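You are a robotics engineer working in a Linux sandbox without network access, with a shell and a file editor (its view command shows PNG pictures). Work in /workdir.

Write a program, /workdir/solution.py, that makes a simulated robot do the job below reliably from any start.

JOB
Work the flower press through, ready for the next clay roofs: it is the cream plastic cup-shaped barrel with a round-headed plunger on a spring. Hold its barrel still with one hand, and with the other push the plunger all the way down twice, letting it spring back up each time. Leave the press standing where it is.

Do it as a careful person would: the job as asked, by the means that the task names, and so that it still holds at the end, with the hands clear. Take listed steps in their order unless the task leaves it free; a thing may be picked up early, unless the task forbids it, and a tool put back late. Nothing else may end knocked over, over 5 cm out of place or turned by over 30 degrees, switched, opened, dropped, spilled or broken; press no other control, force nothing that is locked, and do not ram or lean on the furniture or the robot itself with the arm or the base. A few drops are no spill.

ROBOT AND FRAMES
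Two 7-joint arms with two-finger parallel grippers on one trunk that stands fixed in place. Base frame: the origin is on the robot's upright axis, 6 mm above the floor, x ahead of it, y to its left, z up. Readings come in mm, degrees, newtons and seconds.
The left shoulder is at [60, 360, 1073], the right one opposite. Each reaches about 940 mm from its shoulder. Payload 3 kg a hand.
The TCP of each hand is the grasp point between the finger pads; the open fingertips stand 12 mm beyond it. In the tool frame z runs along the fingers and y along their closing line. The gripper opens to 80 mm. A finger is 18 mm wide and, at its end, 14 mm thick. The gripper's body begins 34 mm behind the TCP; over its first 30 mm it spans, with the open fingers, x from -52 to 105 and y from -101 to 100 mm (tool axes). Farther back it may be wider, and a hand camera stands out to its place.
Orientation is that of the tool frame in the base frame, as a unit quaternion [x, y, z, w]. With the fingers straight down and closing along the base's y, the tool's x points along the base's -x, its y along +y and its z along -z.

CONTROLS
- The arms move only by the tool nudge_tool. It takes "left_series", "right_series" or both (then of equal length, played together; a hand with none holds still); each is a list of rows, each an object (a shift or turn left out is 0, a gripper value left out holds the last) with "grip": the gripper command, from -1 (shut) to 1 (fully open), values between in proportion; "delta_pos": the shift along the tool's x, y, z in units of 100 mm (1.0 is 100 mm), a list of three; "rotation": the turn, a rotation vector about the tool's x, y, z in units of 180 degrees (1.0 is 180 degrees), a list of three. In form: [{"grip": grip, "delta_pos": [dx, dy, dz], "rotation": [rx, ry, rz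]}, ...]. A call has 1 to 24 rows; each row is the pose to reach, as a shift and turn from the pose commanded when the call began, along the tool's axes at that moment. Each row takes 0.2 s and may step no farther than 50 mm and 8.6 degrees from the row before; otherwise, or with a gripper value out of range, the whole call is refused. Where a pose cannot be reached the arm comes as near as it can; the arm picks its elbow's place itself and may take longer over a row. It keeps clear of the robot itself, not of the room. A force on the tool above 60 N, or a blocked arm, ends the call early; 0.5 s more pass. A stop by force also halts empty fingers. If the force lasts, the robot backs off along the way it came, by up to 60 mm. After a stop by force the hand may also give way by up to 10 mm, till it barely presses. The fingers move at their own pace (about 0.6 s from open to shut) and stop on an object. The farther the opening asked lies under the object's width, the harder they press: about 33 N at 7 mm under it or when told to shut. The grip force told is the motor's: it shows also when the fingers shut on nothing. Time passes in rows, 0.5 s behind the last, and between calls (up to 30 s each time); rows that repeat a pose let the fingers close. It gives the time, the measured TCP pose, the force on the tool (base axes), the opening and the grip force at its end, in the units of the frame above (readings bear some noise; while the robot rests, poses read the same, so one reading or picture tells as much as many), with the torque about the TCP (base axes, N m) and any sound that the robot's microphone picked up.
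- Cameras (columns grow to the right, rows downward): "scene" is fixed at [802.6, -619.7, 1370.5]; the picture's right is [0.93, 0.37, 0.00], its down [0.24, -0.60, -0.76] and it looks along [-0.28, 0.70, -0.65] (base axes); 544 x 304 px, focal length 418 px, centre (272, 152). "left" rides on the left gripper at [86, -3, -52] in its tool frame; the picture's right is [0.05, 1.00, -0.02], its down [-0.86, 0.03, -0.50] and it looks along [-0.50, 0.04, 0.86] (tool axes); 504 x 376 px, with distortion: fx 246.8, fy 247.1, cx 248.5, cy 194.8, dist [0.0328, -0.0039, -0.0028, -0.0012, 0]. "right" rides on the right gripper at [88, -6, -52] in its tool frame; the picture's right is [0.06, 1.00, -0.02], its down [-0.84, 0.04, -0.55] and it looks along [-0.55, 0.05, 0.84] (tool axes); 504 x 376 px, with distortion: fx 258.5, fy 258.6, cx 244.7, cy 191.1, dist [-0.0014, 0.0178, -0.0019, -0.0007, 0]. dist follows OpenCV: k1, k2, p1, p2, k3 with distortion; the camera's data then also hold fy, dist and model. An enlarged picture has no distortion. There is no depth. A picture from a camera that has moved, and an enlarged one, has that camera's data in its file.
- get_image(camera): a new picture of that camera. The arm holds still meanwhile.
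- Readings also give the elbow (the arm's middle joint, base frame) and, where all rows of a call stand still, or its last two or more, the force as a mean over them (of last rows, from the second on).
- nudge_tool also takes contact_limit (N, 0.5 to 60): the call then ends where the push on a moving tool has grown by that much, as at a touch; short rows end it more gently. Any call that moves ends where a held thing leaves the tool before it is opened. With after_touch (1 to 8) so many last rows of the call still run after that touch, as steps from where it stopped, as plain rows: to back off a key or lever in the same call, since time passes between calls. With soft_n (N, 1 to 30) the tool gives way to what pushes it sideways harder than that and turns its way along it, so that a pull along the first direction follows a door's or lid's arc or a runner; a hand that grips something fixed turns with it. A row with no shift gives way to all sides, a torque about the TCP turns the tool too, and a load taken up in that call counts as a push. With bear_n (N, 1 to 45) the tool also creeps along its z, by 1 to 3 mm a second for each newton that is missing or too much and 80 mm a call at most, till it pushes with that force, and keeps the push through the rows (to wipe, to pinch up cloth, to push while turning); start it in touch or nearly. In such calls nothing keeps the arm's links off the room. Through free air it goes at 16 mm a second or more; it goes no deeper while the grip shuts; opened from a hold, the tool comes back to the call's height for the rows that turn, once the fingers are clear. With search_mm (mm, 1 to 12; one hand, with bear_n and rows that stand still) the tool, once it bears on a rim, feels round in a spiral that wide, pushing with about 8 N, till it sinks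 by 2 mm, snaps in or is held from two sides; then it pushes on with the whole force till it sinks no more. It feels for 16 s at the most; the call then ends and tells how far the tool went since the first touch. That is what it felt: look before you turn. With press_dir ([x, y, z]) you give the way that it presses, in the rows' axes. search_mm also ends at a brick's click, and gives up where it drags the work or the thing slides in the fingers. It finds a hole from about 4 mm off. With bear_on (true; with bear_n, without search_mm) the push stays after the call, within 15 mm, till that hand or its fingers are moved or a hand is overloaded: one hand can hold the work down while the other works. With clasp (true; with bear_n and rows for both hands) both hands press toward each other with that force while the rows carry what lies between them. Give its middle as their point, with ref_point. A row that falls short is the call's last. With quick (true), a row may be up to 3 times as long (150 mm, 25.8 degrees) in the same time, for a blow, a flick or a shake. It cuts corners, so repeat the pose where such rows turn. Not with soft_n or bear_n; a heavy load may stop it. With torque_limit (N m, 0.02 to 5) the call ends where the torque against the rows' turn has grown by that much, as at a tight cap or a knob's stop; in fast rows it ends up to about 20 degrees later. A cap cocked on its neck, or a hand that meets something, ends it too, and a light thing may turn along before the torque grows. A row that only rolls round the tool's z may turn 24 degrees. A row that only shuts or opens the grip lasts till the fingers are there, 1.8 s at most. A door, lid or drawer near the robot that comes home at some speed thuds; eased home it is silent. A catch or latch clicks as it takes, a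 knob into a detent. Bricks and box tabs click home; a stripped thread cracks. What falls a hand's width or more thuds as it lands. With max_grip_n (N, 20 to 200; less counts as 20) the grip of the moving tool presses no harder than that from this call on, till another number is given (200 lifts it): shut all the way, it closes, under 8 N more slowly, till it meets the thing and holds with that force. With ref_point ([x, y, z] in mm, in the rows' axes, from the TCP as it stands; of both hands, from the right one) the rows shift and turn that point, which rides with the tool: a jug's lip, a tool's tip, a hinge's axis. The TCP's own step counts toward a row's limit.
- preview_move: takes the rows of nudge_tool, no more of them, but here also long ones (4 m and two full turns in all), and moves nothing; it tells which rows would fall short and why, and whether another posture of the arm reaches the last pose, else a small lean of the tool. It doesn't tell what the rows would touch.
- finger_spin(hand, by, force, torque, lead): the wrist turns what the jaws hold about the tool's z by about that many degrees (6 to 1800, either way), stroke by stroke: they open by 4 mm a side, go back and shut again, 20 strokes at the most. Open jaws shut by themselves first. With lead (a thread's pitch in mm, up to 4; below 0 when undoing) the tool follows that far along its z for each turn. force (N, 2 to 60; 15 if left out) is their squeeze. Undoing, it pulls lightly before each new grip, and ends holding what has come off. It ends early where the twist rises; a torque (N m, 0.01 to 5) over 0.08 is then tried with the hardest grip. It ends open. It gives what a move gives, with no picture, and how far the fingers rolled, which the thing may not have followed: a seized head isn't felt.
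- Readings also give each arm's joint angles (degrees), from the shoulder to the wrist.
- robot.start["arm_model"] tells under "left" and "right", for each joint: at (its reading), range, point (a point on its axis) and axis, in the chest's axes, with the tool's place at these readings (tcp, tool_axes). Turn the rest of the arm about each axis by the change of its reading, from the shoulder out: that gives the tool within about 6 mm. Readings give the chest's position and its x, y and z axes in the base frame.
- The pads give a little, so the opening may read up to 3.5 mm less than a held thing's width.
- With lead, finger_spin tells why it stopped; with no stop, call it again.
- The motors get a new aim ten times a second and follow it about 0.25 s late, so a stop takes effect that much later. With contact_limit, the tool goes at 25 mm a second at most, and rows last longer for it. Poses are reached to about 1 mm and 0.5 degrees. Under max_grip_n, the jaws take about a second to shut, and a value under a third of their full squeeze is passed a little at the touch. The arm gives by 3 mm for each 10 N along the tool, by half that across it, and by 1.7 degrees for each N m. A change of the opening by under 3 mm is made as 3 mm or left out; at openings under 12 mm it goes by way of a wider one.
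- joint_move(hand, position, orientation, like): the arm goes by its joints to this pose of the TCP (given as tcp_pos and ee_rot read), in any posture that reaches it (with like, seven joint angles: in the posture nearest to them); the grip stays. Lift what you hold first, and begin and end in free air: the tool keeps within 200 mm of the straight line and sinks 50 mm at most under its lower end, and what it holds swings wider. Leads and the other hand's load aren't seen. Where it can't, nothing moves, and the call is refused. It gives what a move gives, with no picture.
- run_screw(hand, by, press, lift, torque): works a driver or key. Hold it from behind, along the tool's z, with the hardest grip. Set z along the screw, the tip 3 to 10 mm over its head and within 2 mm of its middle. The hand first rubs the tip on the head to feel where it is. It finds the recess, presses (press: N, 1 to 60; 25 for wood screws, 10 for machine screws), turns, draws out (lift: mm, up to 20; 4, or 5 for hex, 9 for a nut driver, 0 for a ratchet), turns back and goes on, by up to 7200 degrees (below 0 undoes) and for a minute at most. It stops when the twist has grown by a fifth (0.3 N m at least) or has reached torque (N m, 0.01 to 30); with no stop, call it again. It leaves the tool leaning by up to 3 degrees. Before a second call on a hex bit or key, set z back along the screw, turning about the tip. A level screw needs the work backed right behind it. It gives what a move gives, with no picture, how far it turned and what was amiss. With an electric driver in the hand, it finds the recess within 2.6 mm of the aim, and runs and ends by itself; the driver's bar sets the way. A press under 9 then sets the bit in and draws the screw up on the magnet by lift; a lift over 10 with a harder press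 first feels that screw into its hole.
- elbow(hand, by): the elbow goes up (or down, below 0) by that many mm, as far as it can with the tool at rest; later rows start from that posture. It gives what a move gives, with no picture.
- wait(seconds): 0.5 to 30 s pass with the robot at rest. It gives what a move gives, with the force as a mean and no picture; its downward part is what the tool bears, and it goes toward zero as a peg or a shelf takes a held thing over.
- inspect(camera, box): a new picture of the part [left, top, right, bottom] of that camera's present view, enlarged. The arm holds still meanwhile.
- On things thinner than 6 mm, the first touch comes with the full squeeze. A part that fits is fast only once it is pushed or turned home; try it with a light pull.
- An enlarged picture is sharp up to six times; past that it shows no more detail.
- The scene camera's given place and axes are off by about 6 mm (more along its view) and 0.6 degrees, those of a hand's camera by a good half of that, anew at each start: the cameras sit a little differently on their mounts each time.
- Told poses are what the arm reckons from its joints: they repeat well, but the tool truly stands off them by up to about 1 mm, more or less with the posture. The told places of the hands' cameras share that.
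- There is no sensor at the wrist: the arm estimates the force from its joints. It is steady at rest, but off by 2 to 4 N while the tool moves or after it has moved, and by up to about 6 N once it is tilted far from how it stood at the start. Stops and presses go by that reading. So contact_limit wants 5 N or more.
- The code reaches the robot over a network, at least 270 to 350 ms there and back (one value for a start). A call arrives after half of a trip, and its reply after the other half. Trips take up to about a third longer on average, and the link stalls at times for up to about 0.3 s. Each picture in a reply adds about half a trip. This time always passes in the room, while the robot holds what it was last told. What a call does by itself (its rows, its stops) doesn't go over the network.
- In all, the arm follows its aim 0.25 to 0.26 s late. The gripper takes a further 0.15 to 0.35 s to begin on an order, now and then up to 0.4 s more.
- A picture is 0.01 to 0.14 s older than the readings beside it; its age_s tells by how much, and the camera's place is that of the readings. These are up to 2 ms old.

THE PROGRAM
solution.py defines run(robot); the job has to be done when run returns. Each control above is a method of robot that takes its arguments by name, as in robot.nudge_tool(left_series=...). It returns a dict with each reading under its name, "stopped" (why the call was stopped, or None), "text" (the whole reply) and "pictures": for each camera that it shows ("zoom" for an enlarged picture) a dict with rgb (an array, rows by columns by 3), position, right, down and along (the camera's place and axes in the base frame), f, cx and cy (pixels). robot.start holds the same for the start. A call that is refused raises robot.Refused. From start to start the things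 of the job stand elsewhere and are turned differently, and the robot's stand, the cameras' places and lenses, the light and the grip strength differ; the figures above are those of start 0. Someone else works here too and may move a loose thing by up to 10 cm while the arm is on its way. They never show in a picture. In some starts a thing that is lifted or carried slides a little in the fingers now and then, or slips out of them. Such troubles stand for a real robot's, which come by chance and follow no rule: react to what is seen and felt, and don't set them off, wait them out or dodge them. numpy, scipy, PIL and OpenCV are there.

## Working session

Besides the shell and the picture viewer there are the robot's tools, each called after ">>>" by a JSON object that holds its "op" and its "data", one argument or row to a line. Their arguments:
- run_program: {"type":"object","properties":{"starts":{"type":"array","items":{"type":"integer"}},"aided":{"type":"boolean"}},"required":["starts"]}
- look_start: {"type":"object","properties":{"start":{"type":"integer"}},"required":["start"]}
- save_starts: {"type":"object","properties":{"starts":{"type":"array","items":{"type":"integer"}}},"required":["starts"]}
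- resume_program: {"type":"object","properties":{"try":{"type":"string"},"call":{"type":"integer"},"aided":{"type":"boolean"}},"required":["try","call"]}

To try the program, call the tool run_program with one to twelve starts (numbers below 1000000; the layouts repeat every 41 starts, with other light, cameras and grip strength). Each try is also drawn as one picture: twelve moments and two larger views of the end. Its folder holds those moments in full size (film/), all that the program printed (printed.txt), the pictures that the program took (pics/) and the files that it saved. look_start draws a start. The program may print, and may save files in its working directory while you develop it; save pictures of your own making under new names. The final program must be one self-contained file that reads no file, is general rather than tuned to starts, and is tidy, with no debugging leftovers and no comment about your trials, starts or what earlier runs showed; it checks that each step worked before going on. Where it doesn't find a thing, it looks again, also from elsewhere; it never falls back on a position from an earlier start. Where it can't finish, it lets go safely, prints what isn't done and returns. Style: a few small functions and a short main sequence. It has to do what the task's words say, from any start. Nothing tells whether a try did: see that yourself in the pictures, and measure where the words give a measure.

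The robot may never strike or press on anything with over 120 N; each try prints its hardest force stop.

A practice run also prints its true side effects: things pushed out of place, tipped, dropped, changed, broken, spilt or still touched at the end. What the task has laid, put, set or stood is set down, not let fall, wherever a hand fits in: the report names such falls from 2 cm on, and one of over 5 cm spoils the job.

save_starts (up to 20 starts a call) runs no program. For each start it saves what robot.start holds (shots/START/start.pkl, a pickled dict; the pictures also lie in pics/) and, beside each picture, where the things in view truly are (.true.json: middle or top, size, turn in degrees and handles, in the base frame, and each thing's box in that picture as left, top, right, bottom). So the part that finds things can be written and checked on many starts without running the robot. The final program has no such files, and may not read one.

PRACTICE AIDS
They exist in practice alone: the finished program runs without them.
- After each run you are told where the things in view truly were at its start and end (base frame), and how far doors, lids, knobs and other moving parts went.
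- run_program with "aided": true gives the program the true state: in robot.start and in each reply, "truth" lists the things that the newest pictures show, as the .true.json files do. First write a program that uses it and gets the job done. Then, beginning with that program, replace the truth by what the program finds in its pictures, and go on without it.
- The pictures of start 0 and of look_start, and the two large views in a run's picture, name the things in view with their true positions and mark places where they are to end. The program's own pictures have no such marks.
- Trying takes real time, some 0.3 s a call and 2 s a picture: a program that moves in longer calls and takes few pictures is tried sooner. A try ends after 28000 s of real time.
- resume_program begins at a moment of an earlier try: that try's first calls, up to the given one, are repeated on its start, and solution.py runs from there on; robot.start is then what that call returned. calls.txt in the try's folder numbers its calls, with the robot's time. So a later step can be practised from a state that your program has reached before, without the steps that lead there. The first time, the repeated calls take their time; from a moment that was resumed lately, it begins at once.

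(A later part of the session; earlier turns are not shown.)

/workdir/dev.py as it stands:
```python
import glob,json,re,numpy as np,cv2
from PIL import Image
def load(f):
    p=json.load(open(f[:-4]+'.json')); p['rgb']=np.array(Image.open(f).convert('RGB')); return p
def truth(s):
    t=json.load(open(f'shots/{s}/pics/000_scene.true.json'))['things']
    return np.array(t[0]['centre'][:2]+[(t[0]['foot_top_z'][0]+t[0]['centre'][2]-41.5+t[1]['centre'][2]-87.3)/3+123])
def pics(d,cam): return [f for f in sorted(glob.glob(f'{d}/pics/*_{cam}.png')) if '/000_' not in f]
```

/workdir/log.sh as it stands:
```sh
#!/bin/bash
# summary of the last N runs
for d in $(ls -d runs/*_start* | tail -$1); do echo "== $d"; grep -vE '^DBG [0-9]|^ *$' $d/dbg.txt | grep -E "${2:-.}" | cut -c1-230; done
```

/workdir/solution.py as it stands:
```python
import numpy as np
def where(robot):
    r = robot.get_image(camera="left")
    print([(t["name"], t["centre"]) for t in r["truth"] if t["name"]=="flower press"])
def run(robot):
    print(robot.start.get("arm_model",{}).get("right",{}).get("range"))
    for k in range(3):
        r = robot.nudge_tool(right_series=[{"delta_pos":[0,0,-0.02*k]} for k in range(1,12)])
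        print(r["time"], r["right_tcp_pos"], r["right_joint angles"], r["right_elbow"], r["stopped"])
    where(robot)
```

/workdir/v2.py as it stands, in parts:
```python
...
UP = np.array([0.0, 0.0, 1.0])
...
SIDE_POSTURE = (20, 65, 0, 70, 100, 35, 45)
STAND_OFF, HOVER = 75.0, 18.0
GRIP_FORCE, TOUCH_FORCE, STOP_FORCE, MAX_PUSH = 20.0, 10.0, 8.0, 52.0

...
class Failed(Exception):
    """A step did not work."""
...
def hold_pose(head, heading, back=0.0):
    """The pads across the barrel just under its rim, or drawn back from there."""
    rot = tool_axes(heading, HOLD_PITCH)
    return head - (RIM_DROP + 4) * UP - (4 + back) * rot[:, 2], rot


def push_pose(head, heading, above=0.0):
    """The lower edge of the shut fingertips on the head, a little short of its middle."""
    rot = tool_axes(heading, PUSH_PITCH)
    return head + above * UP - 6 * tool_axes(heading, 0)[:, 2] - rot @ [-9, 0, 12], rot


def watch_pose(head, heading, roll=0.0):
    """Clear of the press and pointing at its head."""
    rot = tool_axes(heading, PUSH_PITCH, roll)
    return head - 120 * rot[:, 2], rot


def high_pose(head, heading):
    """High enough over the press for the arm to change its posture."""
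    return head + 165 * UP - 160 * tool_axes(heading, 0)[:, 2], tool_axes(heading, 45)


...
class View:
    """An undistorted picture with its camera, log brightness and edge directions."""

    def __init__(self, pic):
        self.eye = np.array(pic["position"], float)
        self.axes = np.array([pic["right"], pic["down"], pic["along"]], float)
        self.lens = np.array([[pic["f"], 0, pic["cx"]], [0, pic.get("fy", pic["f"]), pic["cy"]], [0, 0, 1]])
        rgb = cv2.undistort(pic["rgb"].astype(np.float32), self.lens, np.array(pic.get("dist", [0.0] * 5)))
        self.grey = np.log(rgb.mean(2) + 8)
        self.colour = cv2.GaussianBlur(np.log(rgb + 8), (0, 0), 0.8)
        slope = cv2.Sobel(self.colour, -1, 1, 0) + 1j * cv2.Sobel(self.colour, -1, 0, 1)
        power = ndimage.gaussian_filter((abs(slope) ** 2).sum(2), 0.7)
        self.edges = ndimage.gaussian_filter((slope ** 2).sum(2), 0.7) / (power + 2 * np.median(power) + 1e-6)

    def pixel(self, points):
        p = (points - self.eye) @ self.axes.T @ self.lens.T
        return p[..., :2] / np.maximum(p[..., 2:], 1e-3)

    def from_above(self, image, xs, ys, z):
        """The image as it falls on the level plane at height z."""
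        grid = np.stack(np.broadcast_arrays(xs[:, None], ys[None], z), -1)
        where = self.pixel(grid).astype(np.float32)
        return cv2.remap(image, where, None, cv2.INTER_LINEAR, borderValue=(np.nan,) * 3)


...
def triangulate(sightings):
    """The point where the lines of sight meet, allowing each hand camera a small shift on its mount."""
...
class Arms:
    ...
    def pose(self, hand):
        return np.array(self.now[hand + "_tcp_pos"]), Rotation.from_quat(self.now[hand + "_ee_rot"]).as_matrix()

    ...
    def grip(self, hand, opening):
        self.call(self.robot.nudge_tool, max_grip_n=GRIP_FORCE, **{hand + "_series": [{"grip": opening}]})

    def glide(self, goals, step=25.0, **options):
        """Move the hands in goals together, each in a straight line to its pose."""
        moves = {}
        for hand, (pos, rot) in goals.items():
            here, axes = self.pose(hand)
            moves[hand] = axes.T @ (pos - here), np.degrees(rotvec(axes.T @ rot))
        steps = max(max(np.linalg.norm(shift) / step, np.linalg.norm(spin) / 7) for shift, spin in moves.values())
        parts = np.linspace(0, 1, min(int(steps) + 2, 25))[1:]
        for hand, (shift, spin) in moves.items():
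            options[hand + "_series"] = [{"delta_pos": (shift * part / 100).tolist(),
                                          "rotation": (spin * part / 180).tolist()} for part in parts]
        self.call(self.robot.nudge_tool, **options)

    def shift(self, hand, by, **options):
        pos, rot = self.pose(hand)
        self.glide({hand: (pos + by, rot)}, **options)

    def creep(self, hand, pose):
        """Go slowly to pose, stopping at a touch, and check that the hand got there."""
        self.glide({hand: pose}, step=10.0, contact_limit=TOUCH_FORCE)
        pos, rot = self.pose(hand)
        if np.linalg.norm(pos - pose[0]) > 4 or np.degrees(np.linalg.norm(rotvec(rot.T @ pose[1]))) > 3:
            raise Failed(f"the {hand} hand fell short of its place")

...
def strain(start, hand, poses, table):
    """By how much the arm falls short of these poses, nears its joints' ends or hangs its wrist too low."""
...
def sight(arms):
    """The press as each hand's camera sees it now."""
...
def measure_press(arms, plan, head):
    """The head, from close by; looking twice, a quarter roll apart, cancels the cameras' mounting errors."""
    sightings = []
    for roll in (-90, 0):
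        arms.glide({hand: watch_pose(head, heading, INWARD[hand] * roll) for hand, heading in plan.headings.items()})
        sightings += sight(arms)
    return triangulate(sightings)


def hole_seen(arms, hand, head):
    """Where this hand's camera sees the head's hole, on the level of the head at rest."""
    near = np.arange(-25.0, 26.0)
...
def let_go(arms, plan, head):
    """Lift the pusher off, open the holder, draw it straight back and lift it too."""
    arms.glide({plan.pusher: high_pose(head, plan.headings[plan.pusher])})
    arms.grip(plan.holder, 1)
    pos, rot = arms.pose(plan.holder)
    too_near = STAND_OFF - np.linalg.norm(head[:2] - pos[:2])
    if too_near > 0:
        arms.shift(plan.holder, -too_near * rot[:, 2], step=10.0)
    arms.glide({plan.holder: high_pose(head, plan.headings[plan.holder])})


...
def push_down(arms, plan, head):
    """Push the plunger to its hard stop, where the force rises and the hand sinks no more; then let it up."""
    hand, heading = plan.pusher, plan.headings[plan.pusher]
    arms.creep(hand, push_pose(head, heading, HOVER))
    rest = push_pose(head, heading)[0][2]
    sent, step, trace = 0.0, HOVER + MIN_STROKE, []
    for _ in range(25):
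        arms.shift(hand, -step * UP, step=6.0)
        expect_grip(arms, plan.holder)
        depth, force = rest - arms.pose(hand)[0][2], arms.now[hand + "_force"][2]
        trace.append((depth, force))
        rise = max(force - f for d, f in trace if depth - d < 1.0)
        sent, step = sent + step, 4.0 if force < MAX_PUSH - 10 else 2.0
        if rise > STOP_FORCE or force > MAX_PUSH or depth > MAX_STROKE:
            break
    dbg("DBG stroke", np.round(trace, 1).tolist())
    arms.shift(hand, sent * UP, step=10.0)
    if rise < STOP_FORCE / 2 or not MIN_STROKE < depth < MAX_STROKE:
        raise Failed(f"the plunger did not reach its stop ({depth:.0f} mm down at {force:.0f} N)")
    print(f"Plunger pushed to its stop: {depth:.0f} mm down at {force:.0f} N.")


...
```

```bash
cd /workdir && cp v2.py solution.py && python - <<'EOF'
s=open('solution.py').read()
def rep(a,b):
    global s
    assert s.count(a)==1,(s.count(a),a)
    s=s.replace(a,b)
rep('''        """Move the hands in goals together, each in a straight line to its pose."""
''','''        """Move the hands in goals together, each in a straight line to its pose.

        The rows ease in and out: on a long row, a stretched arm swings its elbow and the hand sways.
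        """
''')
rep('''np.linalg.norm(spin) / 7) for shift''','''np.linalg.norm(spin) / 5) for shift''')
rep('''        parts = np.linspace(0, 1, min(int(steps) + 2, 25))[1:]
''','''        parts = np.sin(np.linspace(0, np.pi / 2, min(int(steps) + 2, 25))[1:]) ** 2
''')
rep('''    def shift(self, hand, by, **options):
        pos, rot = self.pose(hand)
        self.glide({hand: (pos + by, rot)}, **options)
''','''    def shift(self, hand, by):
        pos, rot = self.pose(hand)
        self.glide({hand: (pos + by, rot)}, FINE_STEP)
''')
rep('''self.glide({hand: pose}, step=10.0, contact_limit=TOUCH_FORCE)''','''self.glide({hand: pose}, FINE_STEP, contact_limit=TOUCH_FORCE)''')
rep('''STAND_OFF, HOVER = 75.0, 18.0
''','''STAND_OFF, HOVER, FINE_STEP = 75.0, 18.0, 3.0
''')
rep('''        sightings += sight(arms)
    return triangulate(sightings)
''','''        sightings += sight(arms)
    measured = triangulate(sightings)
    if np.linalg.norm(measured - head) > 25:
        raise Failed("the press is no longer where it was seen")
    return measured
''')
rep('''    arms.glide({plan.pusher: high_pose(head, plan.headings[plan.pusher])})
    arms.grip(plan.holder, 1)
''','''    try:
        arms.glide({plan.pusher: high_pose(head, plan.headings[plan.pusher])})
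    finally:
        arms.grip(plan.holder, 1)
''')
rep('''-too_near * rot[:, 2], step=10.0)''','''-too_near * rot[:, 2])''')
rep('''arms.shift(hand, -step * UP, step=6.0)''','''arms.shift(hand, -step * UP)''')
rep('''arms.shift(hand, sent * UP, step=10.0)''','''arms.shift(hand, sent * UP)''')
rep('''with its camera, log brightness and edge directions."""''','''with its camera: log brightness, log colour and edge directions."""''')
open('solution.py','w').write(s)
EOF
cp solution.py v3.py
```

```text
(no output)
```

>>> {"op": "run_program", "data": {
  "starts": [15,56,18,19,9,13,48,10,5,6]
}}

```text
start 15: the program ran to its end; ended at 107 s after 54 calls; force stops 0; side effects: none; picture: runs/015_start15/film.png
truly, at the start (base frame, mm): flower press middle [814.0, 117.0, 748.0], turned -99.0 degrees; flower press plunger middle [814.0, 117.0, 794.0], slid to -0.0 (shut 0.0, open 33.0); slip brush middle [812.0, -135.0, 711.0], turned -102.0 degrees
truly, at the end (base frame, mm): flower press middle [813.0, 118.0, 748.0], turned -99.0 degrees; flower press plunger middle [813.0, 118.0, 794.0], slid to -0.0 (shut 0.0, open 33.0); rolling pin middle [873.0, 337.0, 734.0], turned -38.0 degrees; slip brush middle [812.0, -135.0, 711.0], turned -102.0 degrees; table sponge middle [942.0, -14.0, 723.0]; clay ball middle [1030.0, 145.0, 720.0]; clay ball middle [1038.0, 80.0, 721.0]; water bowl middle [964.0, -202.0, 742.0], turned -54.0 degrees; toothbrush middle [1021.0, -32.0, 714.0], turned -71.0 degrees; clay ball middle [1101.0, 133.0, 721.0]
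truly, parts that move: flower press plunger slides from 0 (shut) to 33 (open) mm: -0 at the start, -0 to 26.9 on the way, -0 at the end
Plunger pushed to its stop: 28 mm down at 42 N.
Plunger pushed to its stop: 27 mm down at 43 N.
Done: the plunger sprang back after both strokes and the press stands where it stood.

start 56: the program ran to its end; ended at 154 s after 71 calls; force stops 0; side effects: none; picture: runs/015_start56/film.png
truly, at the start (base frame, mm): flower press middle [814.0, 117.0, 748.0], turned -99.0 degrees; flower press plunger middle [814.0, 117.0, 794.0], slid to -0.0 (shut 0.0, open 33.0); slip brush middle [812.0, -135.0, 711.0], turned -102.0 degrees; water bowl middle [964.0, -202.0, 742.0], turned -54.0 degrees
truly, at the end (base frame, mm): flower press middle [813.0, 118.0, 748.0], turned -99.0 degrees; flower press plunger middle [813.0, 118.0, 794.0], slid to -0.0 (shut 0.0, open 33.0); rolling pin middle [873.0, 337.0, 734.0], turned -38.0 degrees; slip brush middle [812.0, -135.0, 711.0], turned -102.0 degrees; table sponge middle [942.0, -15.0, 723.0]; clay ball middle [1030.0, 145.0, 720.0]; clay ball middle [1038.0, 80.0, 721.0]; water bowl middle [964.0, -202.0, 742.0], turned -54.0 degrees; toothbrush middle [1021.0, -33.0, 714.0], turned -71.0 degrees; clay ball middle [1101.0, 133.0, 721.0]
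truly, parts that move: flower press plunger slides from 0 (shut) to 33 (open) mm: -0 at the start, -0 to 26.9 on the way, -0 at the end
No hold yet: the right hand fell short of its place.
Plunger pushed to its stop: 27 mm down at 18 N.
Plunger pushed to its stop: 28 mm down at 22 N.
Done: the plunger sprang back after both strokes and the press stands where it stood.

start 18: the program ran to its end; ended at 103 s after 48 calls; force stops 0; side effects: none; picture: runs/015_start18/film.png
truly, at the start (base frame, mm): flower press middle [706.0, 23.0, 759.0], turned 12.0 degrees; flower press plunger middle [706.0, 23.0, 804.0], slid to -0.0 (shut 0.0, open 33.0); slip brush middle [791.0, -336.0, 722.0], turned -103.0 degrees; table sponge middle [899.0, -244.0, 733.0]; water bowl middle [936.0, -427.0, 748.0], turned -86.0 degrees
truly, at the end (base frame, mm): flower press middle [706.0, 23.0, 759.0], turned 11.0 degrees; flower press plunger middle [706.0, 23.0, 804.0], slid to -0.0 (shut 0.0, open 33.0); slip brush middle [791.0, -336.0, 722.0], turned -103.0 degrees; table sponge middle [899.0, -244.0, 733.0]; rolling pin middle [992.0, 76.0, 743.0], turned -91.0 degrees
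truly, parts that move: flower press plunger slides from 0 (shut) to 33 (open) mm: -0 at the start, -0 to 26.9 on the way, -0 at the end
Plunger pushed to its stop: 28 mm down at 27 N.
Plunger pushed to its stop: 28 mm down at 28 N.
Done: the plunger sprang back after both strokes and the press stands where it stood.

start 19: the program ran to its end; ended at 112 s after 54 calls; force stops 0; side effects: none; picture: runs/015_start19/film.png
truly, at the start (base frame, mm): flower press middle [754.0, 46.0, 756.0], turned -22.0 degrees; flower press plunger middle [754.0, 46.0, 802.0], slid to -0.0 (shut 0.0, open 33.0); slip brush middle [885.0, -227.0, 719.0], turned -85.0 degrees
truly, at the end (base frame, mm): flower press middle [753.0, 47.0, 756.0], turned -23.0 degrees; flower press plunger middle [753.0, 47.0, 802.0], slid to -0.0 (shut 0.0, open 33.0); rolling pin middle [923.0, 310.0, 742.0], turned -134.0 degrees; table sponge middle [934.0, -88.0, 731.0]; slip brush middle [885.0, -227.0, 719.0], turned -85.0 degrees; water bowl middle [982.0, -232.0, 749.0], turned -57.0 degrees
truly, parts that move: flower press plunger slides from 0 (shut) to 33 (open) mm: -0 at the start, -0 to 26.9 on the way, -0 at the end
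Plunger pushed to its stop: 27 mm down at 29 N.
Plunger pushed to its stop: 27 mm down at 27 N.
Done: the plunger sprang back after both strokes and the press stands where it stood.

start 9: the program ran to its end; ended at 103 s after 48 calls; force stops 0; side effects: none; picture: runs/015_start9/film.png
truly, at the start (base frame, mm): flower press middle [748.0, 175.0, 745.0], turned 97.0 degrees; flower press plunger middle [748.0, 175.0, 791.0], slid to -0.0 (shut 0.0, open 33.0)
truly, at the end (base frame, mm): flower press middle [749.0, 174.0, 745.0], turned 98.0 degrees; flower press plunger middle [749.0, 174.0, 791.0], slid to -0.0 (shut 0.0, open 33.0); rolling pin middle [924.0, 386.0, 729.0], turned -136.0 degrees; table sponge middle [954.0, -38.0, 720.0]; slip brush middle [889.0, -173.0, 709.0], turned -84.0 degrees
truly, parts that move: flower press plunger slides from 0 (shut) to 33 (open) mm: -0 at the start, -0 to 26.9 on the way, -0 at the end
Plunger pushed to its stop: 26 mm down at 28 N.
Plunger pushed to its stop: 26 mm down at 27 N.
Done: the plunger sprang back after both strokes and the press stands where it stood.

start 13: the program ran to its end; ended at 103 s after 52 calls; force stops 0; side effects: none; picture: runs/015_start13/film.png
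truly, at the start (base frame, mm): flower press middle [839.0, 5.0, 742.0], turned 12.0 degrees; flower press plunger middle [839.0, 5.0, 787.0], slid to -0.0 (shut 0.0, open 33.0); slip brush middle [835.0, -191.0, 705.0], turned -94.0 degrees
truly, at the end (base frame, mm): flower press middle [839.0, 5.0, 742.0], turned 12.0 degrees; flower press plunger middle [839.0, 5.0, 787.0], slid to -0.0 (shut 0.0, open 33.0); slip brush middle [835.0, -191.0, 705.0], turned -94.0 degrees; rolling pin middle [989.0, 330.0, 728.0], turned -136.0 degrees; table sponge middle [973.0, -96.0, 716.0]; clay ball middle [1083.0, 82.0, 714.0]; water bowl middle [1003.0, -271.0, 734.0], turned -76.0 degrees; clay ball middle [1087.0, 17.0, 714.0]; toothbrush middle [1074.0, -159.0, 708.0], turned -74.0 degrees; clay ball middle [1153.0, 66.0, 714.0]
truly, parts that move: flower press plunger slides from 0 (shut) to 33 (open) mm: -0 at the start, -0 to 26.9 on the way, -0 at the end
Plunger pushed to its stop: 27 mm down at 29 N.
Plunger pushed to its stop: 27 mm down at 32 N.
Done: the plunger sprang back after both strokes and the press stands where it stood.

start 48: the program ran to its end; ended at 102 s after 48 calls; force stops 0; side effects: none; picture: runs/015_start48/film.png
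truly, at the start (base frame, mm): flower press middle [773.0, -192.0, 749.0], turned 150.0 degrees; flower press plunger middle [773.0, -192.0, 795.0], slid to -0.0 (shut 0.0, open 33.0); slip brush middle [854.0, -260.0, 713.0], turned -72.0 degrees
truly, at the end (base frame, mm): flower press middle [772.0, -192.0, 749.0], turned 150.0 degrees; flower press plunger middle [772.0, -192.0, 795.0], slid to -0.0 (shut 0.0, open 33.0); slip brush middle [854.0, -260.0, 713.0], turned -72.0 degrees; table sponge middle [923.0, -171.0, 724.0]; water bowl middle [973.0, -309.0, 740.0], turned -68.0 degrees; wooden modelling tool middle [958.0, -480.0, 713.0], turned -30.0 degrees; toothbrush middle [1034.0, -173.0, 716.0], turned -71.0 degrees
truly, parts that move: flower press plunger slides from 0 (shut) to 33 (open) mm: -0 at the start, -0 to 26.9 on the way, -0 at the end
Plunger pushed to its stop: 27 mm down at 20 N.
Plunger pushed to its stop: 27 mm down at 19 N.
Done: the plunger sprang back after both strokes and the press stands where it stood.

start 10: the program ran to its end; ended at 102 s after 51 calls; force stops 0; side effects: none; picture: runs/015_start10/film.png
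truly, at the start (base frame, mm): flower press middle [672.0, -209.0, 758.0], turned 79.0 degrees; flower press plunger middle [672.0, -209.0, 803.0], slid to -0.0 (shut 0.0, open 33.0); slip brush middle [775.0, -360.0, 721.0], turned -97.0 degrees; wooden modelling tool middle [770.0, -564.0, 721.0], turned 8.0 degrees; rolling pin middle [822.0, 87.0, 745.0], turned -127.0 degrees
truly, at the end (base frame, mm): flower press middle [672.0, -210.0, 758.0], turned 80.0 degrees; flower press plunger middle [672.0, -210.0, 803.0], slid to -0.0 (shut 0.0, open 33.0); rolling pin middle [822.0, 87.0, 745.0], turned -127.0 degrees; slip brush middle [775.0, -360.0, 721.0], turned -97.0 degrees; table sponge middle [854.0, -219.0, 732.0]; water bowl middle [879.0, -442.0, 750.0], turned -95.0 degrees; wooden modelling tool middle [770.0, -564.0, 721.0], turned 8.0 degrees; clay ball middle [994.0, -80.0, 730.0]; clay ball middle [993.0, -145.0, 730.0]
truly, parts that move: flower press plunger slides from 0 (shut) to 33 (open) mm: -0 at the start, -0 to 26.9 on the way, -0 at the end
Plunger pushed to its stop: 27 mm down at 33 N.
Plunger pushed to its stop: 27 mm down at 27 N.
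Done: the plunger sprang back after both strokes and the press stands where it stood.

start 5: the program ran to its end; ended at 111 s after 52 calls; force stops 0; side effects: none; picture: runs/015_start5/film.png
truly, at the start (base frame, mm): flower press middle [752.0, 113.0, 742.0], turned 23.0 degrees; flower press plunger middle [752.0, 113.0, 788.0], slid to -0.0 (shut 0.0, open 33.0); slip brush middle [866.0, -129.0, 706.0], turned -115.0 degrees; water bowl middle [953.0, -246.0, 734.0], turned -83.0 degrees; wooden modelling tool middle [923.0, -410.0, 706.0], turned 14.0 degrees
truly, at the end (base frame, mm): flower press middle [751.0, 114.0, 742.0], turned 23.0 degrees; flower press plunger middle [751.0, 114.0, 788.0], slid to -0.0 (shut 0.0, open 33.0); rolling pin middle [846.0, 327.0, 729.0], turned -81.0 degrees; slip brush middle [866.0, -129.0, 706.0], turned -115.0 degrees; table sponge middle [976.0, -26.0, 717.0]; clay ball middle [1045.0, 146.0, 715.0]
truly, parts that move: flower press plunger slides from 0 (shut) to 33 (open) mm: -0 at the start, -0 to 26.9 on the way, -0 at the end
Plunger pushed to its stop: 28 mm down at 38 N.
Plunger pushed to its stop: 28 mm down at 36 N.
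Done: the plunger sprang back after both strokes and the press stands where it stood.

start 6: the program ran to its end; ended at 104 s after 48 calls; force stops 0; side effects: none; picture: runs/015_start6/film.png
truly, at the start (base frame, mm): flower press middle [664.0, -235.0, 746.0], turned 101.0 degrees; flower press plunger middle [664.0, -235.0, 792.0], slid to -0.0 (shut 0.0, open 33.0); slip brush middle [757.0, -257.0, 710.0], turned -88.0 degrees; wooden modelling tool middle [805.0, -486.0, 710.0], turned -67.0 degrees; water bowl middle [878.0, -349.0, 740.0], turned -120.0 degrees
truly, at the end (base frame, mm): flower press middle [664.0, -235.0, 746.0], turned 101.0 degrees; flower press plunger middle [664.0, -235.0, 792.0], slid to -0.0 (shut 0.0, open 33.0); table sponge middle [820.0, -154.0, 721.0]; slip brush middle [757.0, -257.0, 710.0], turned -88.0 degrees; wooden modelling tool middle [805.0, -486.0, 710.0], turned -67.0 degrees; rolling pin middle [833.0, 180.0, 735.0], turned -144.0 degrees; water bowl middle [878.0, -349.0, 740.0], turned -120.0 degrees; clay ball middle [993.0, -62.0, 719.0]; toothbrush middle [971.0, -202.0, 714.0], turned -76.0 degrees; clay ball middle [991.0, 4.0, 719.0]
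truly, parts that move: flower press plunger slides from 0 (shut) to 33 (open) mm: -0 at the start, -0 to 26.9 on the way, -0 at the end; banding wheel plate turns from 0 (shut) to 360 (open) degrees: -0 at the start, -0 to -0 on the way, -0 at the end
Plunger pushed to its stop: 27 mm down at 24 N.
Plunger pushed to its stop: 27 mm down at 23 N.
Done: the plunger sprang back after both strokes and the press stands where it stood.
```

```bash
cd /workdir && cut -c1-200 runs/015_start56/dbg.txt | grep -v sight | head -60; ./log.sh 10 'stroke|plan'
```

```text
DBG find 0.6811829150938705 [820.8 117.3 828. ]
DBG 5.7 ([667.7, -180.6, 1057.7], [0.3, 2.5, 0.3], [12, 15, 5, 100, -1, 64, 17]) ([740.9, 256.2, 993.2], [-2.0, -0.8, -3.2], [34, 26, -35, 107, 76, 52, 73])
DBG 8.8 ([740.7, -20.8, 993.1], [-0.8, 1.2, -0.8], [58, 38, -41, 95, 85, 42, 88]) ([740.6, 256.4, 993.0], [-1.7, -0.5, -3.0], [34, 26, -35, 107, 76, 52, 73])
DBG tri [813.4 114.3 828.3  -0.1   0.1  -0.2  -0.1] [0.]
DBG plan Plan(holder='right', pusher='left', headings={'right': 45, 'left': -85.0})
DBG 16.5 ([744.1, 44.6, 897.3], [-0.5, 1.4, 0.0], [61, 53, -37, 87, 121, 27, -14]) ([805.2, 211.2, 897.0], [-0.4, -1.5, -2.5], [16, 53, -23, 75, 80, 76, -31])
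DBG 23.1 ([743.7, 44.8, 896.6], [-0.4, 0.8, 0.0], [49, 48, -20, 85, 117, 18, 68]) ([805.0, 212.3, 897.4], [-1.4, -1.3, -3.1], [18, 54, -27, 74, 82, 78, 59])
DBG tri [814.4 117.3 829.5  -0.4  -3.   -1.9   1. ] [0.1]
DBG hole left [-1.8 -1.2  0. ]
DBG 33.1 ([759.1, 62.9, 772.2], [-2.1, 2.5, 0.5], [47, 67, -23, 77, 164, 45, 31]) ([804.8, 212.4, 897.4], [-1.7, -0.6, -2.2], [18, 54, -27, 74, 82, 78, 58])
DBG hole left [-0.1  0.   0. ]
DBG 36.9 ([782.4, 85.7, 764.8], [-0.9, 0.2, -0.7], [37, 72, -11, 62, 158, 36, 26]) ([804.9, 212.4, 897.4], [-2.2, -0.6, -1.1], [18, 54, -27, 74, 82, 78, 58])
DBG hole left [-0.1  0.1  0. ]
DBG 41.0 ([808.2, 112.5, 757.2], [-1.4, 0.3, -1.2], [42, 92, -29, 31, 163, 25, 44]) ([804.9, 212.5, 897.3], [-1.5, -0.8, -1.6], [18, 54, -27, 74, 82, 78, 58])
DBG 42.8 ([808.0, 112.8, 757.1], [-0.6, 0.3, -1.3], [42, 92, -29, 31, 163, 25, 44]) ([800.8, 277.6, 994.7], [-0.9, -1.2, -3.6], [18, 45, -33, 74, 69, 82, 66])
DBG 43.8 ([808.0, 112.8, 757.3], [-0.7, 0.3, -1.2], [42, 92, -29, 31, 163, 25, 44]) ([800.8, 277.3, 994.5], [-0.5, -1.5, -3.4], [18, 45, -33, 74, 69, 82, 66])
DBG 49.3 ([762.2, 66.4, 771.3], [-0.8, 1.1, -0.8], [28, 65, 2, 74, 155, 38, 15]) ([800.7, 277.1, 994.6], [-0.8, -0.7, -2.8], [18, 45, -33, 75, 69, 82, 66])
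DBG 52.2 ([699.7, 3.6, 994.5], [0.3, 1.4, -0.4], [29, 27, 6, 106, 63, 7, 108]) ([800.6, 277.2, 994.6], [-0.5, -1.1, -3.0], [18, 45, -33, 75, 69, 82, 66])
DBG find 0.6684856712834537 [814.3 121.8 837.5]
DBG 57.8 ([734.4, -16.6, 1003.1], [-0.6, 0.9, -0.8], [60, 37, -43, 96, 85, 43, 89]) ([800.7, 277.3, 994.5], [-0.6, -1.0, -2.9], [18, 45, -33, 75, 69, 82, 66])
DBG 59.8 ([734.3, -16.8, 1002.8], [-0.7, 1.6, -0.5], [59, 37, -42, 96, 85, 42, 90]) ([733.9, 259.8, 1002.4], [-0.6, 0.4, -4.6], [34, 24, -36, 108, 75, 52, 73])
DBG tri [813.3 114.3 828.3  -0.    0.   -0.   -0. ] [0.]
DBG plan Plan(holder='right', pusher='left', headings={'right': 45, 'left': -85.0})
DBG 67.5 ([743.9, 44.9, 897.2], [-0.3, 0.9, -0.6], [62, 53, -38, 87, 122, 27, -14]) ([804.9, 212.7, 896.8], [-0.5, -0.5, -2.2], [17, 54, -25, 74, 81, 77, -31])
DBG 74.5 ([743.5, 44.7, 896.9], [-1.2, 1.0, 0.1], [49, 48, -21, 85, 117, 19, 69]) ([804.9, 212.1, 897.4], [-0.3, -2.1, -3.1], [18, 54, -27, 75, 82, 78, 59])
DBG tri [814.2 117.  829.5  -0.8  -3.   -1.8   0.6] [0.1]
DBG hole left [-1.7 -0.6  0. ]
DBG 84.4 ([759.7, 62.2, 771.5], [-1.1, 0.7, 0.1], [46, 67, -22, 77, 164, 45, 30]) ([804.8, 212.3, 897.4], [-0.4, -2.1, -3.2], [18, 54, -27, 75, 82, 78, 58])
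DBG hole left [0. 0. 0.]
DBG 87.9 ([782.5, 84.7, 765.1], [-2.8, 0.4, -0.1], [37, 72, -10, 62, 158, 36, 25]) ([804.9, 212.1, 897.4], [0.2, -1.9, -2.8], [18, 54, -27, 75, 82, 78, 58])
DBG hole left [-0.1  0.   0. ]
DBG 92.3 ([807.6, 114.3, 756.8], [-0.8, 0.5, -1.1], [41, 94, -28, 27, 162, 23, 45]) ([804.9, 212.2, 897.3], [0.2, -2.0, -3.2], [18, 54, -27, 75, 82, 78, 58])
DBG hole left [-0.  -0.1  0. ]
DBG 95.7 ([808.0, 113.7, 756.7], [-1.8, 0.8, -0.5], [41, 94, -28, 27, 162, 23, 44]) ([804.8, 212.2, 897.4], [0.1, -1.9, -3.1], [18, 54, -27, 75, 82, 78, 58])
DBG hole left [-1.2  1.2  0. ]
DBG hole right [-3.5 -5.9  0. ]
DBG 102.6 ([808.1, 113.6, 756.7], [-1.6, 0.7, -0.5], [41, 94, -28, 27, 162, 23, 44]) ([804.9, 212.0, 897.2], [0.2, -2.0, -3.1], [18, 54, -27, 75, 82, 77, 58])
DBG 108.5 ([807.9, 113.7, 756.7], [-2.3, 0.4, -0.5], [41, 94, -28, 27, 162, 23, 44]) ([811.8, 128.8, 862.0], [-1.6, -1.2, -1.8], [23, 60, -25, 69, 86, 71, 61])
DBG 112.1 ([807.9, 113.7, 756.7], [-1.2, 0.8, -0.5], [41, 94, -28, 27, 162, 23, 44]) ([813.1, 128.8, 826.5], [-2.3, -0.9, 4.4], [22, 64, -23, 66, 86, 70, 60])
DBG 113.4 ([807.9, 113.7, 756.7], [0.4, 1.7, -0.5], [41, 94, -28, 27, 162, 23, 44]) ([813.1, 129.5, 822.5], [-0.8, -0.9, 4.2], [22, 64, -23, 66, 86, 70, 60])
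DBG 114.6 ([807.9, 113.7, 756.7], [0.7, 1.6, -0.5], [41, 94, -28, 27, 162, 23, 44]) ([813.2, 129.1, 818.9], [-2.0, -0.8, 5.6], [21, 65, -23, 66, 86, 70, 59])
DBG 115.8 ([807.8, 113.7, 756.7], [1.8, 2.1, -0.5], [41, 94, -28, 27, 162, 23, 44]) ([813.6, 129.0, 816.7], [-1.1, -1.4, 7.8], [21, 65, -23, 65, 86, 70, 59])
DBG 117.1 ([807.7, 113.6, 756.7], [2.9, 3.0, -0.5], [41, 94, -28, 27, 162, 23, 44]) ([813.9, 129.3, 816.5], [-0.7, -1.4, 14.1], [21, 65, -22, 65, 87, 70, 59])
DBG 118.3 ([807.6, 113.6, 756.7], [2.8, 2.7, -0.4], [41, 94, -28, 27, 162, 23, 44]) ([814.7, 128.6, 816.4], [-0.4, -1.2, 18.0], [21, 65, -22, 65, 87, 70, 59])
DBG stroke [[17.3, 4.4], [21.3, 4.2], [24.9, 5.6], [27.1, 7.8], [27.3, 14.1], [27.4, 18.0]]
DBG 123.2 ([807.9, 113.8, 756.7], [-2.0, 0.3, -0.5], [41, 94, -28, 27, 162, 23, 44]) ([813.0, 128.5, 862.4], [-0.2, -2.3, -3.0], [23, 60, -25, 69, 86, 71, 62])
DBG hole right [-0.1  0.6  0. ]
DBG 124.8 ([807.9, 113.8, 756.7], [-2.1, 0.4, -0.5], [41, 94, -28, 27, 162, 23, 44]) ([812.1, 129.1, 861.0], [-0.3, -2.1, -3.2], [23, 60, -25, 69, 86, 71, 61])
DBG 128.4 ([807.9, 113.7, 756.7], [-0.9, 0.9, -0.4], [41, 94, -28, 27, 162, 23, 44]) ([812.8, 128.8, 825.8], [-0.7, -1.5, 3.9], [22, 64, -23, 66, 86, 70, 60])
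DBG 129.6 ([807.9, 113.7, 756.7], [-0.2, 1.1, -0.4], [41, 94, -28, 27, 162, 23, 44]) ([812.6, 129.3, 822.2], [0.6, -0.7, 5.4], [22, 64, -23, 66, 86, 70, 59])
DBG 130.9 ([807.9, 113.7, 756.7], [0.1, 1.2, -0.4], [41, 94, -28, 27, 162, 23, 44]) ([812.9, 129.5, 818.0], [-0.6, -0.7, 6.1], [21, 65, -23, 66, 87, 70, 59])
DBG 132.1 ([807.8, 113.7, 756.7], [1.8, 2.1, -0.4], [41, 94, -28, 27, 162, 23, 44]) ([813.2, 129.3, 816.7], [-0.3, -1.9, 8.1], [21, 65, -23, 66, 87, 70, 59])
DBG 133.3 ([807.7, 113.6, 756.7], [2.8, 2.8, -0.4], [41, 94, -28, 27, 162, 23, 44]) ([814.2, 128.2, 816.3], [-0.7, -1.6, 14.5], [21, 65, -23, 65, 87, 70, 59])
DBG 134.6 ([807.6, 113.6, 756.7], [3.1, 2.8, -0.4], [41, 94, -28, 27, 162, 23, 44]) ([814.7, 128.5, 816.2], [-1.2, -1.9, 21.9], [21, 65, -22, 65, 87, 70, 59])
DBG stroke [[18.0, 3.9], [21.6, 5.4], [25.8, 6.1], [27.1, 8.1], [27.5, 14.5], [27.6, 21.9]]
DBG 139.4 ([807.9, 113.8, 756.7], [-2.1, 0.4, -0.4], [41, 94, -28, 27, 162, 23, 44]) ([812.7, 128.3, 861.1], [-1.2, -1.3, -2.4], [23, 60, -25, 69, 86, 71, 62])
DBG hole right [-0.3  0.7  0. ]
DBG 142.6 ([807.9, 113.8, 756.7], [-0.9, 0.3, -0.1], [41, 94, -28, 27, 162, 23, 44]) ([799.1, 278.8, 994.5], [-1.1, -1.6, -1.7], [20, 46, -35, 75, 71, 83, 65])
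DBG 144.1 ([807.9, 113.8, 756.8], [-0.5, 0.8, -0.4], [41, 94, -28, 27, 162, 23, 44]) ([799.3, 278.6, 994.3], [-1.1, -1.7, -2.0], [20, 46, -35, 75, 71, 83, 65])
DBG 149.5 ([761.1, 66.4, 770.7], [-1.1, 0.6, -0.2], [30, 65, -1, 74, 156, 40, 17]) ([799.3, 278.6, 994.3], [-1.0, -1.5, -2.1], [20, 46, -35, 75, 71, 83, 65])
== runs/015_start10
DBG plan Plan(holder='right', pusher='left', headings={'right': 45, 'left': -85.0})
DBG stroke [[14.2, 9.8], [17.0, 12.3], [20.1, 12.9], [22.9, 13.9], [26.1, 16.8], [26.9, 21.2], [27.1, 26.9], [27.2, 32.8]]
DBG stroke [[13.9, 8.9], [17.2, 11.0], [20.2, 12.9], [23.3, 14.4], [25.8, 15.9], [26.7, 20.9], [26.7, 26.7]]
== runs/015_start13
DBG plan Plan(holder='right', pusher='left', headings={'right': 50, 'left': -80.0})
DBG stroke [[13.0, 11.5], [15.6, 12.4], [19.2, 14.2], [21.6, 15.9], [24.1, 17.5], [27.1, 20.8], [27.2, 24.2], [27.1, 29.0]]
DBG stroke [[13.5, 10.6], [16.6, 12.0], [19.3, 15.3], [21.8, 16.1], [24.7, 17.8], [27.0, 19.7], [27.0, 25.7], [27.0, 31.6]]
== runs/015_start15
DBG plan Plan(holder='right', pusher='left', headings={'right': 45, 'left': -85.0})
DBG stroke [[12.4, 16.8], [14.9, 19.6], [17.3, 21.8], [20.0, 23.4], [23.0, 25.8], [25.6, 27.6], [27.2, 30.7], [27.3, 36.2], [27.6, 42.0]]
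DBG stroke [[12.1, 17.0], [14.7, 18.3], [17.1, 20.5], [19.9, 23.2], [23.1, 26.4], [25.5, 27.8], [27.3, 31.5], [27.2, 37.4], [27.4, 43.4]]
== runs/015_start18
DBG plan Plan(holder='right', pusher='left', headings={'right': 55, 'left': -75.0})
DBG stroke [[18.8, 5.8], [22.5, 6.9], [25.9, 8.0], [27.2, 14.3], [27.3, 20.7], [27.5, 26.8]]
DBG stroke [[19.5, 7.2], [23.2, 6.4], [26.0, 7.7], [27.1, 14.3], [27.2, 19.5], [27.6, 27.5]]
== runs/015_start19
DBG plan Plan(holder='right', pusher='left', headings={'right': 55, 'left': -75.0})
DBG stroke [[17.0, 10.9], [20.9, 11.4], [25.0, 12.0], [26.7, 15.3], [26.8, 22.3], [26.8, 29.3]]
DBG stroke [[17.2, 9.2], [21.4, 10.3], [24.5, 12.2], [26.6, 16.1], [26.7, 19.6], [26.7, 27.1]]
== runs/015_start48
DBG plan Plan(holder='right', pusher='left', headings={'right': 65, 'left': -65.0})
DBG stroke [[18.6, 3.6], [22.1, 5.0], [25.0, 6.6], [26.7, 10.3], [26.6, 14.9], [26.7, 19.8]]
DBG stroke [[17.8, 5.1], [21.0, 5.1], [24.7, 6.5], [26.4, 10.4], [26.5, 16.0], [26.6, 19.4]]
== runs/015_start5
DBG plan Plan(holder='right', pusher='left', headings={'right': 55, 'left': -75.0})
DBG stroke [[14.4, 11.8], [17.4, 13.9], [20.7, 16.0], [23.5, 18.2], [26.0, 19.8], [28.2, 23.4], [28.2, 30.5], [28.2, 37.6]]
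DBG stroke [[13.8, 11.3], [17.4, 13.4], [20.5, 15.3], [24.0, 17.6], [26.7, 19.3], [28.1, 22.6], [28.3, 29.5], [28.2, 36.5]]
== runs/015_start56
DBG plan Plan(holder='right', pusher='left', headings={'right': 45, 'left': -85.0})
DBG plan Plan(holder='right', pusher='left', headings={'right': 45, 'left': -85.0})
DBG stroke [[17.3, 4.4], [21.3, 4.2], [24.9, 5.6], [27.1, 7.8], [27.3, 14.1], [27.4, 18.0]]
DBG stroke [[18.0, 3.9], [21.6, 5.4], [25.8, 6.1], [27.1, 8.1], [27.5, 14.5], [27.6, 21.9]]
== runs/015_start6
DBG plan Plan(holder='right', pusher='left', headings={'right': 45, 'left': -85.0})
DBG stroke [[17.3, 9.7], [20.5, 11.0], [23.6, 12.1], [26.6, 13.5], [27.0, 18.4], [27.2, 24.3]]
DBG stroke [[17.6, 8.6], [20.2, 8.4], [23.9, 9.6], [26.8, 11.3], [26.7, 17.5], [27.0, 22.8]]
== runs/015_start9
DBG plan Plan(holder='right', pusher='left', headings={'right': 55, 'left': -75.0})
DBG stroke [[17.9, 7.7], [21.1, 7.2], [23.3, 9.1], [25.8, 12.7], [26.0, 20.5], [26.1, 28.2]]
DBG stroke [[16.9, 6.6], [20.5, 7.5], [24.0, 9.1], [25.9, 12.0], [26.1, 19.5], [26.1, 27.1]]
```

View /workdir/runs/015_start56/film.png

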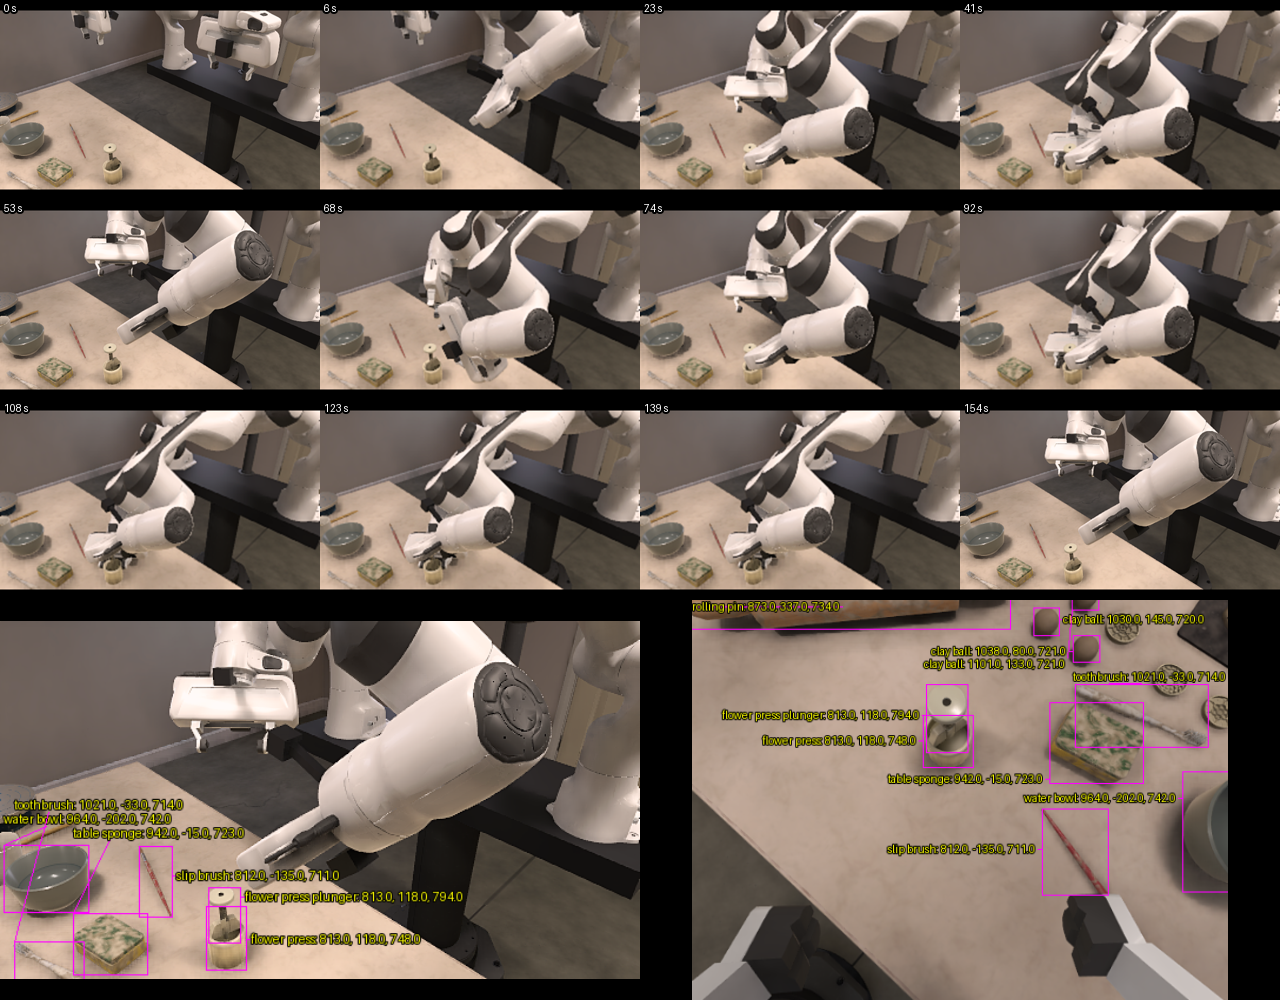

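```bash
cd /workdir && cat > e4.py <<'EOF'
import pickle
from dev import *
from v3 import *
import v3
v3.dbg=lambda *a:None
for s in range(20):
    h=truth(s); print(s,h.round(), round(max(np.linalg.norm(h-74*UP-[60,y,1073]) for y in (360,-360))), end=' | ')
print()
start=pickle.load(open('shots/15/start.pkl','rb'))
for head in (truth(15),truth(15)+[10,6,0],truth(15)+[22,13,0],truth(7)):
    print(head)
    table=head[2]-FOOT_DROP
    for holder,pusher in (("right","left"),("left","right")):
        for a in range(45,95,5):
            hold,push=INWARD[holder]*a,INWARD[pusher]*(SPREAD-a)
            r=[strain(start,holder,(watch_pose(head,hold),hold_pose(head,hold,STAND_OFF),hold_pose(head,hold,b)),table) for b in (0,-6)]
            print(f'  {holder} {a}',np.round(r,1),round(strain(start,pusher,(watch_pose(head,push),push_pose(head,push,-40)),table),1),end=';')
        print()
EOF
python e4.py
```

```text
0 [ 758. -142.  827.] 917 | 1 [609. 277. 824.] 901 | 2 [736. 179. 842.] 917 | 3 [ 627. -154.  833.] 827 | 4 [620. -69. 843.] 768 | 5 [752. 113. 824.] 898 | 6 [ 664. -235.  828.] 906 | 7 [ 773. -192.  831.] 956 | 8 [ 685. -114.  843.] 841 | 9 [748. 175. 826.] 929 | 10 [ 672. -209.  839.] 891 | 11 [736.  19. 838.] 834 | 12 [635. -35. 832.] 765 | 13 [839.   5. 823.] 919 | 14 [616. -76. 834.] 773 | 15 [814. 117. 829.] 947 | 16 [637. 166. 840.] 839 | 17 [684. -29. 826.] 802 | 18 [706.  23. 840.] 811 | 19 [754.  46. 837.] 862 | 
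[814.  117.  829.4]
  right 45 [14.1 25.6] 0.0;  right 50 [14.9 20.9] 0.0;  right 55 [15.6 19.7] 0.0;  right 60 [16.3 22.5] 0.0;  right 65 [16.5 30.2] 0.0;  right 70 [29.9 43.1] 0.0;  right 75 [48.9 60.7] 0.0;  right 80 [72.2 82.5] 0.0;  right 85 [ 99.2 108.8] 0.0;  right 90 [138.8 161. ] 0.0;
  left 45 [0. 0.] 42.4;  left 50 [0. 0.] 17.3;  left 55 [0. 0.] 5.8;  left 60 [1.6 2.4] 1.0;  left 65 [4.2 4.9] 0.0;  left 70 [6.6 7.3] 0.0;  left 75 [9.  9.7] 0.0;  left 80 [11.5 12.2] 0.0;  left 85 [14.2 14.9] 0.0;  left 90 [18.5 19.3] 6.7;
[824.  123.  829.4]
  right 45 [40.3 56.9] 0.0;  right 50 [35.6 51.4] 0.0;  right 55 [35.4 50.8] 0.0;  right 60 [39.3 54.3] 0.0;  right 65 [48.1 62.4] 0.0;  right 70 [61.9 75.2] 0.0;  right 75 [80.4 92.3] 0.0;  right 80 [103.2 117.1] 0.0;  right 85 [135.4 176. ] 0.0;  right 90 [226.2 221.4] 0.0;
  left 45 [0. 0.] 73.3;  left 50 [0. 0.] 48.7;  left 55 [0.2 0.9] 27.1;  left 60 [2.9 3.6] 10.6;  left 65 [5.4 6.2] 6.7;  left 70 [7.9 8.7] 4.0;  left 75 [10.5 11.2] 3.4;  left 80 [13.1 13.8] 3.8;  left 85 [16.4 17.1] 9.1;  left 90 [20.6 20.9] 19.4;
[836.  130.  829.4]
  right 45 [78.1 95.3] 0.0;  right 50 [72.5 88.9] 0.0;  right 55 [72.4 87.8] 0.0;  right 60 [77.  91.8] 0.0;  right 65 [ 86.3 100.5] 0.0;  right 70 [100.2 116.2] 0.0;  right 75 [123.8 142.7] 0.0;  right 80 [155.4 220.1] 0.0;  right 85 [177.1 246.4] 0.0;  right 90 [208.1 214.4] 0.0;
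  left 45 [0. 0.] 111.5;  left 50 [0. 0.] 86.0;  left 55 [1.7 2.5] 64.9;  left 60 [4.4 5.3] 47.3;  left 65 [7.1 7.9] 33.5;  left 70 [ 9.7 10.5] 23.5;  left 75 [12.4 13.1] 17.3;  left 80 [15.5 16.3] 17.9;  left 85 [21.3 21.6] 27.0;  left 90 [43.3 45.1] 39.1;
[ 773.         -192.          830.73333333]
  right 45 [0. 0.] 39.4;  right 50 [0. 0.] 17.9;  right 55 [0. 0.] 9.4;  right 60 [0. 0.] 3.6;  right 65 [0. 0.] 2.0;  right 70 [0. 0.] 1.7;  right 75 [0. 0.] 2.2;  right 80 [0. 0.] 7.3;  right 85 [0. 0.] 17.5;  right 90 [0. 0.] 31.4;
  left 45 [42.  59.3] 0.0;  left 50 [33.6 50.1] 0.0;  left 55 [28.9 44.5] 0.0;  left 60 [28.1 43.6] 0.0;  left 65 [31.3 46.6] 0.0;  left 70 [39.5 54.1] 0.0;  left 75 [52.9 66.3] 0.0;  left 80 [71.1 83.1] 0.0;  left 85 [ 93.6 104.2] 0.0;  left 90 [125.  137.6] 0.0;
```

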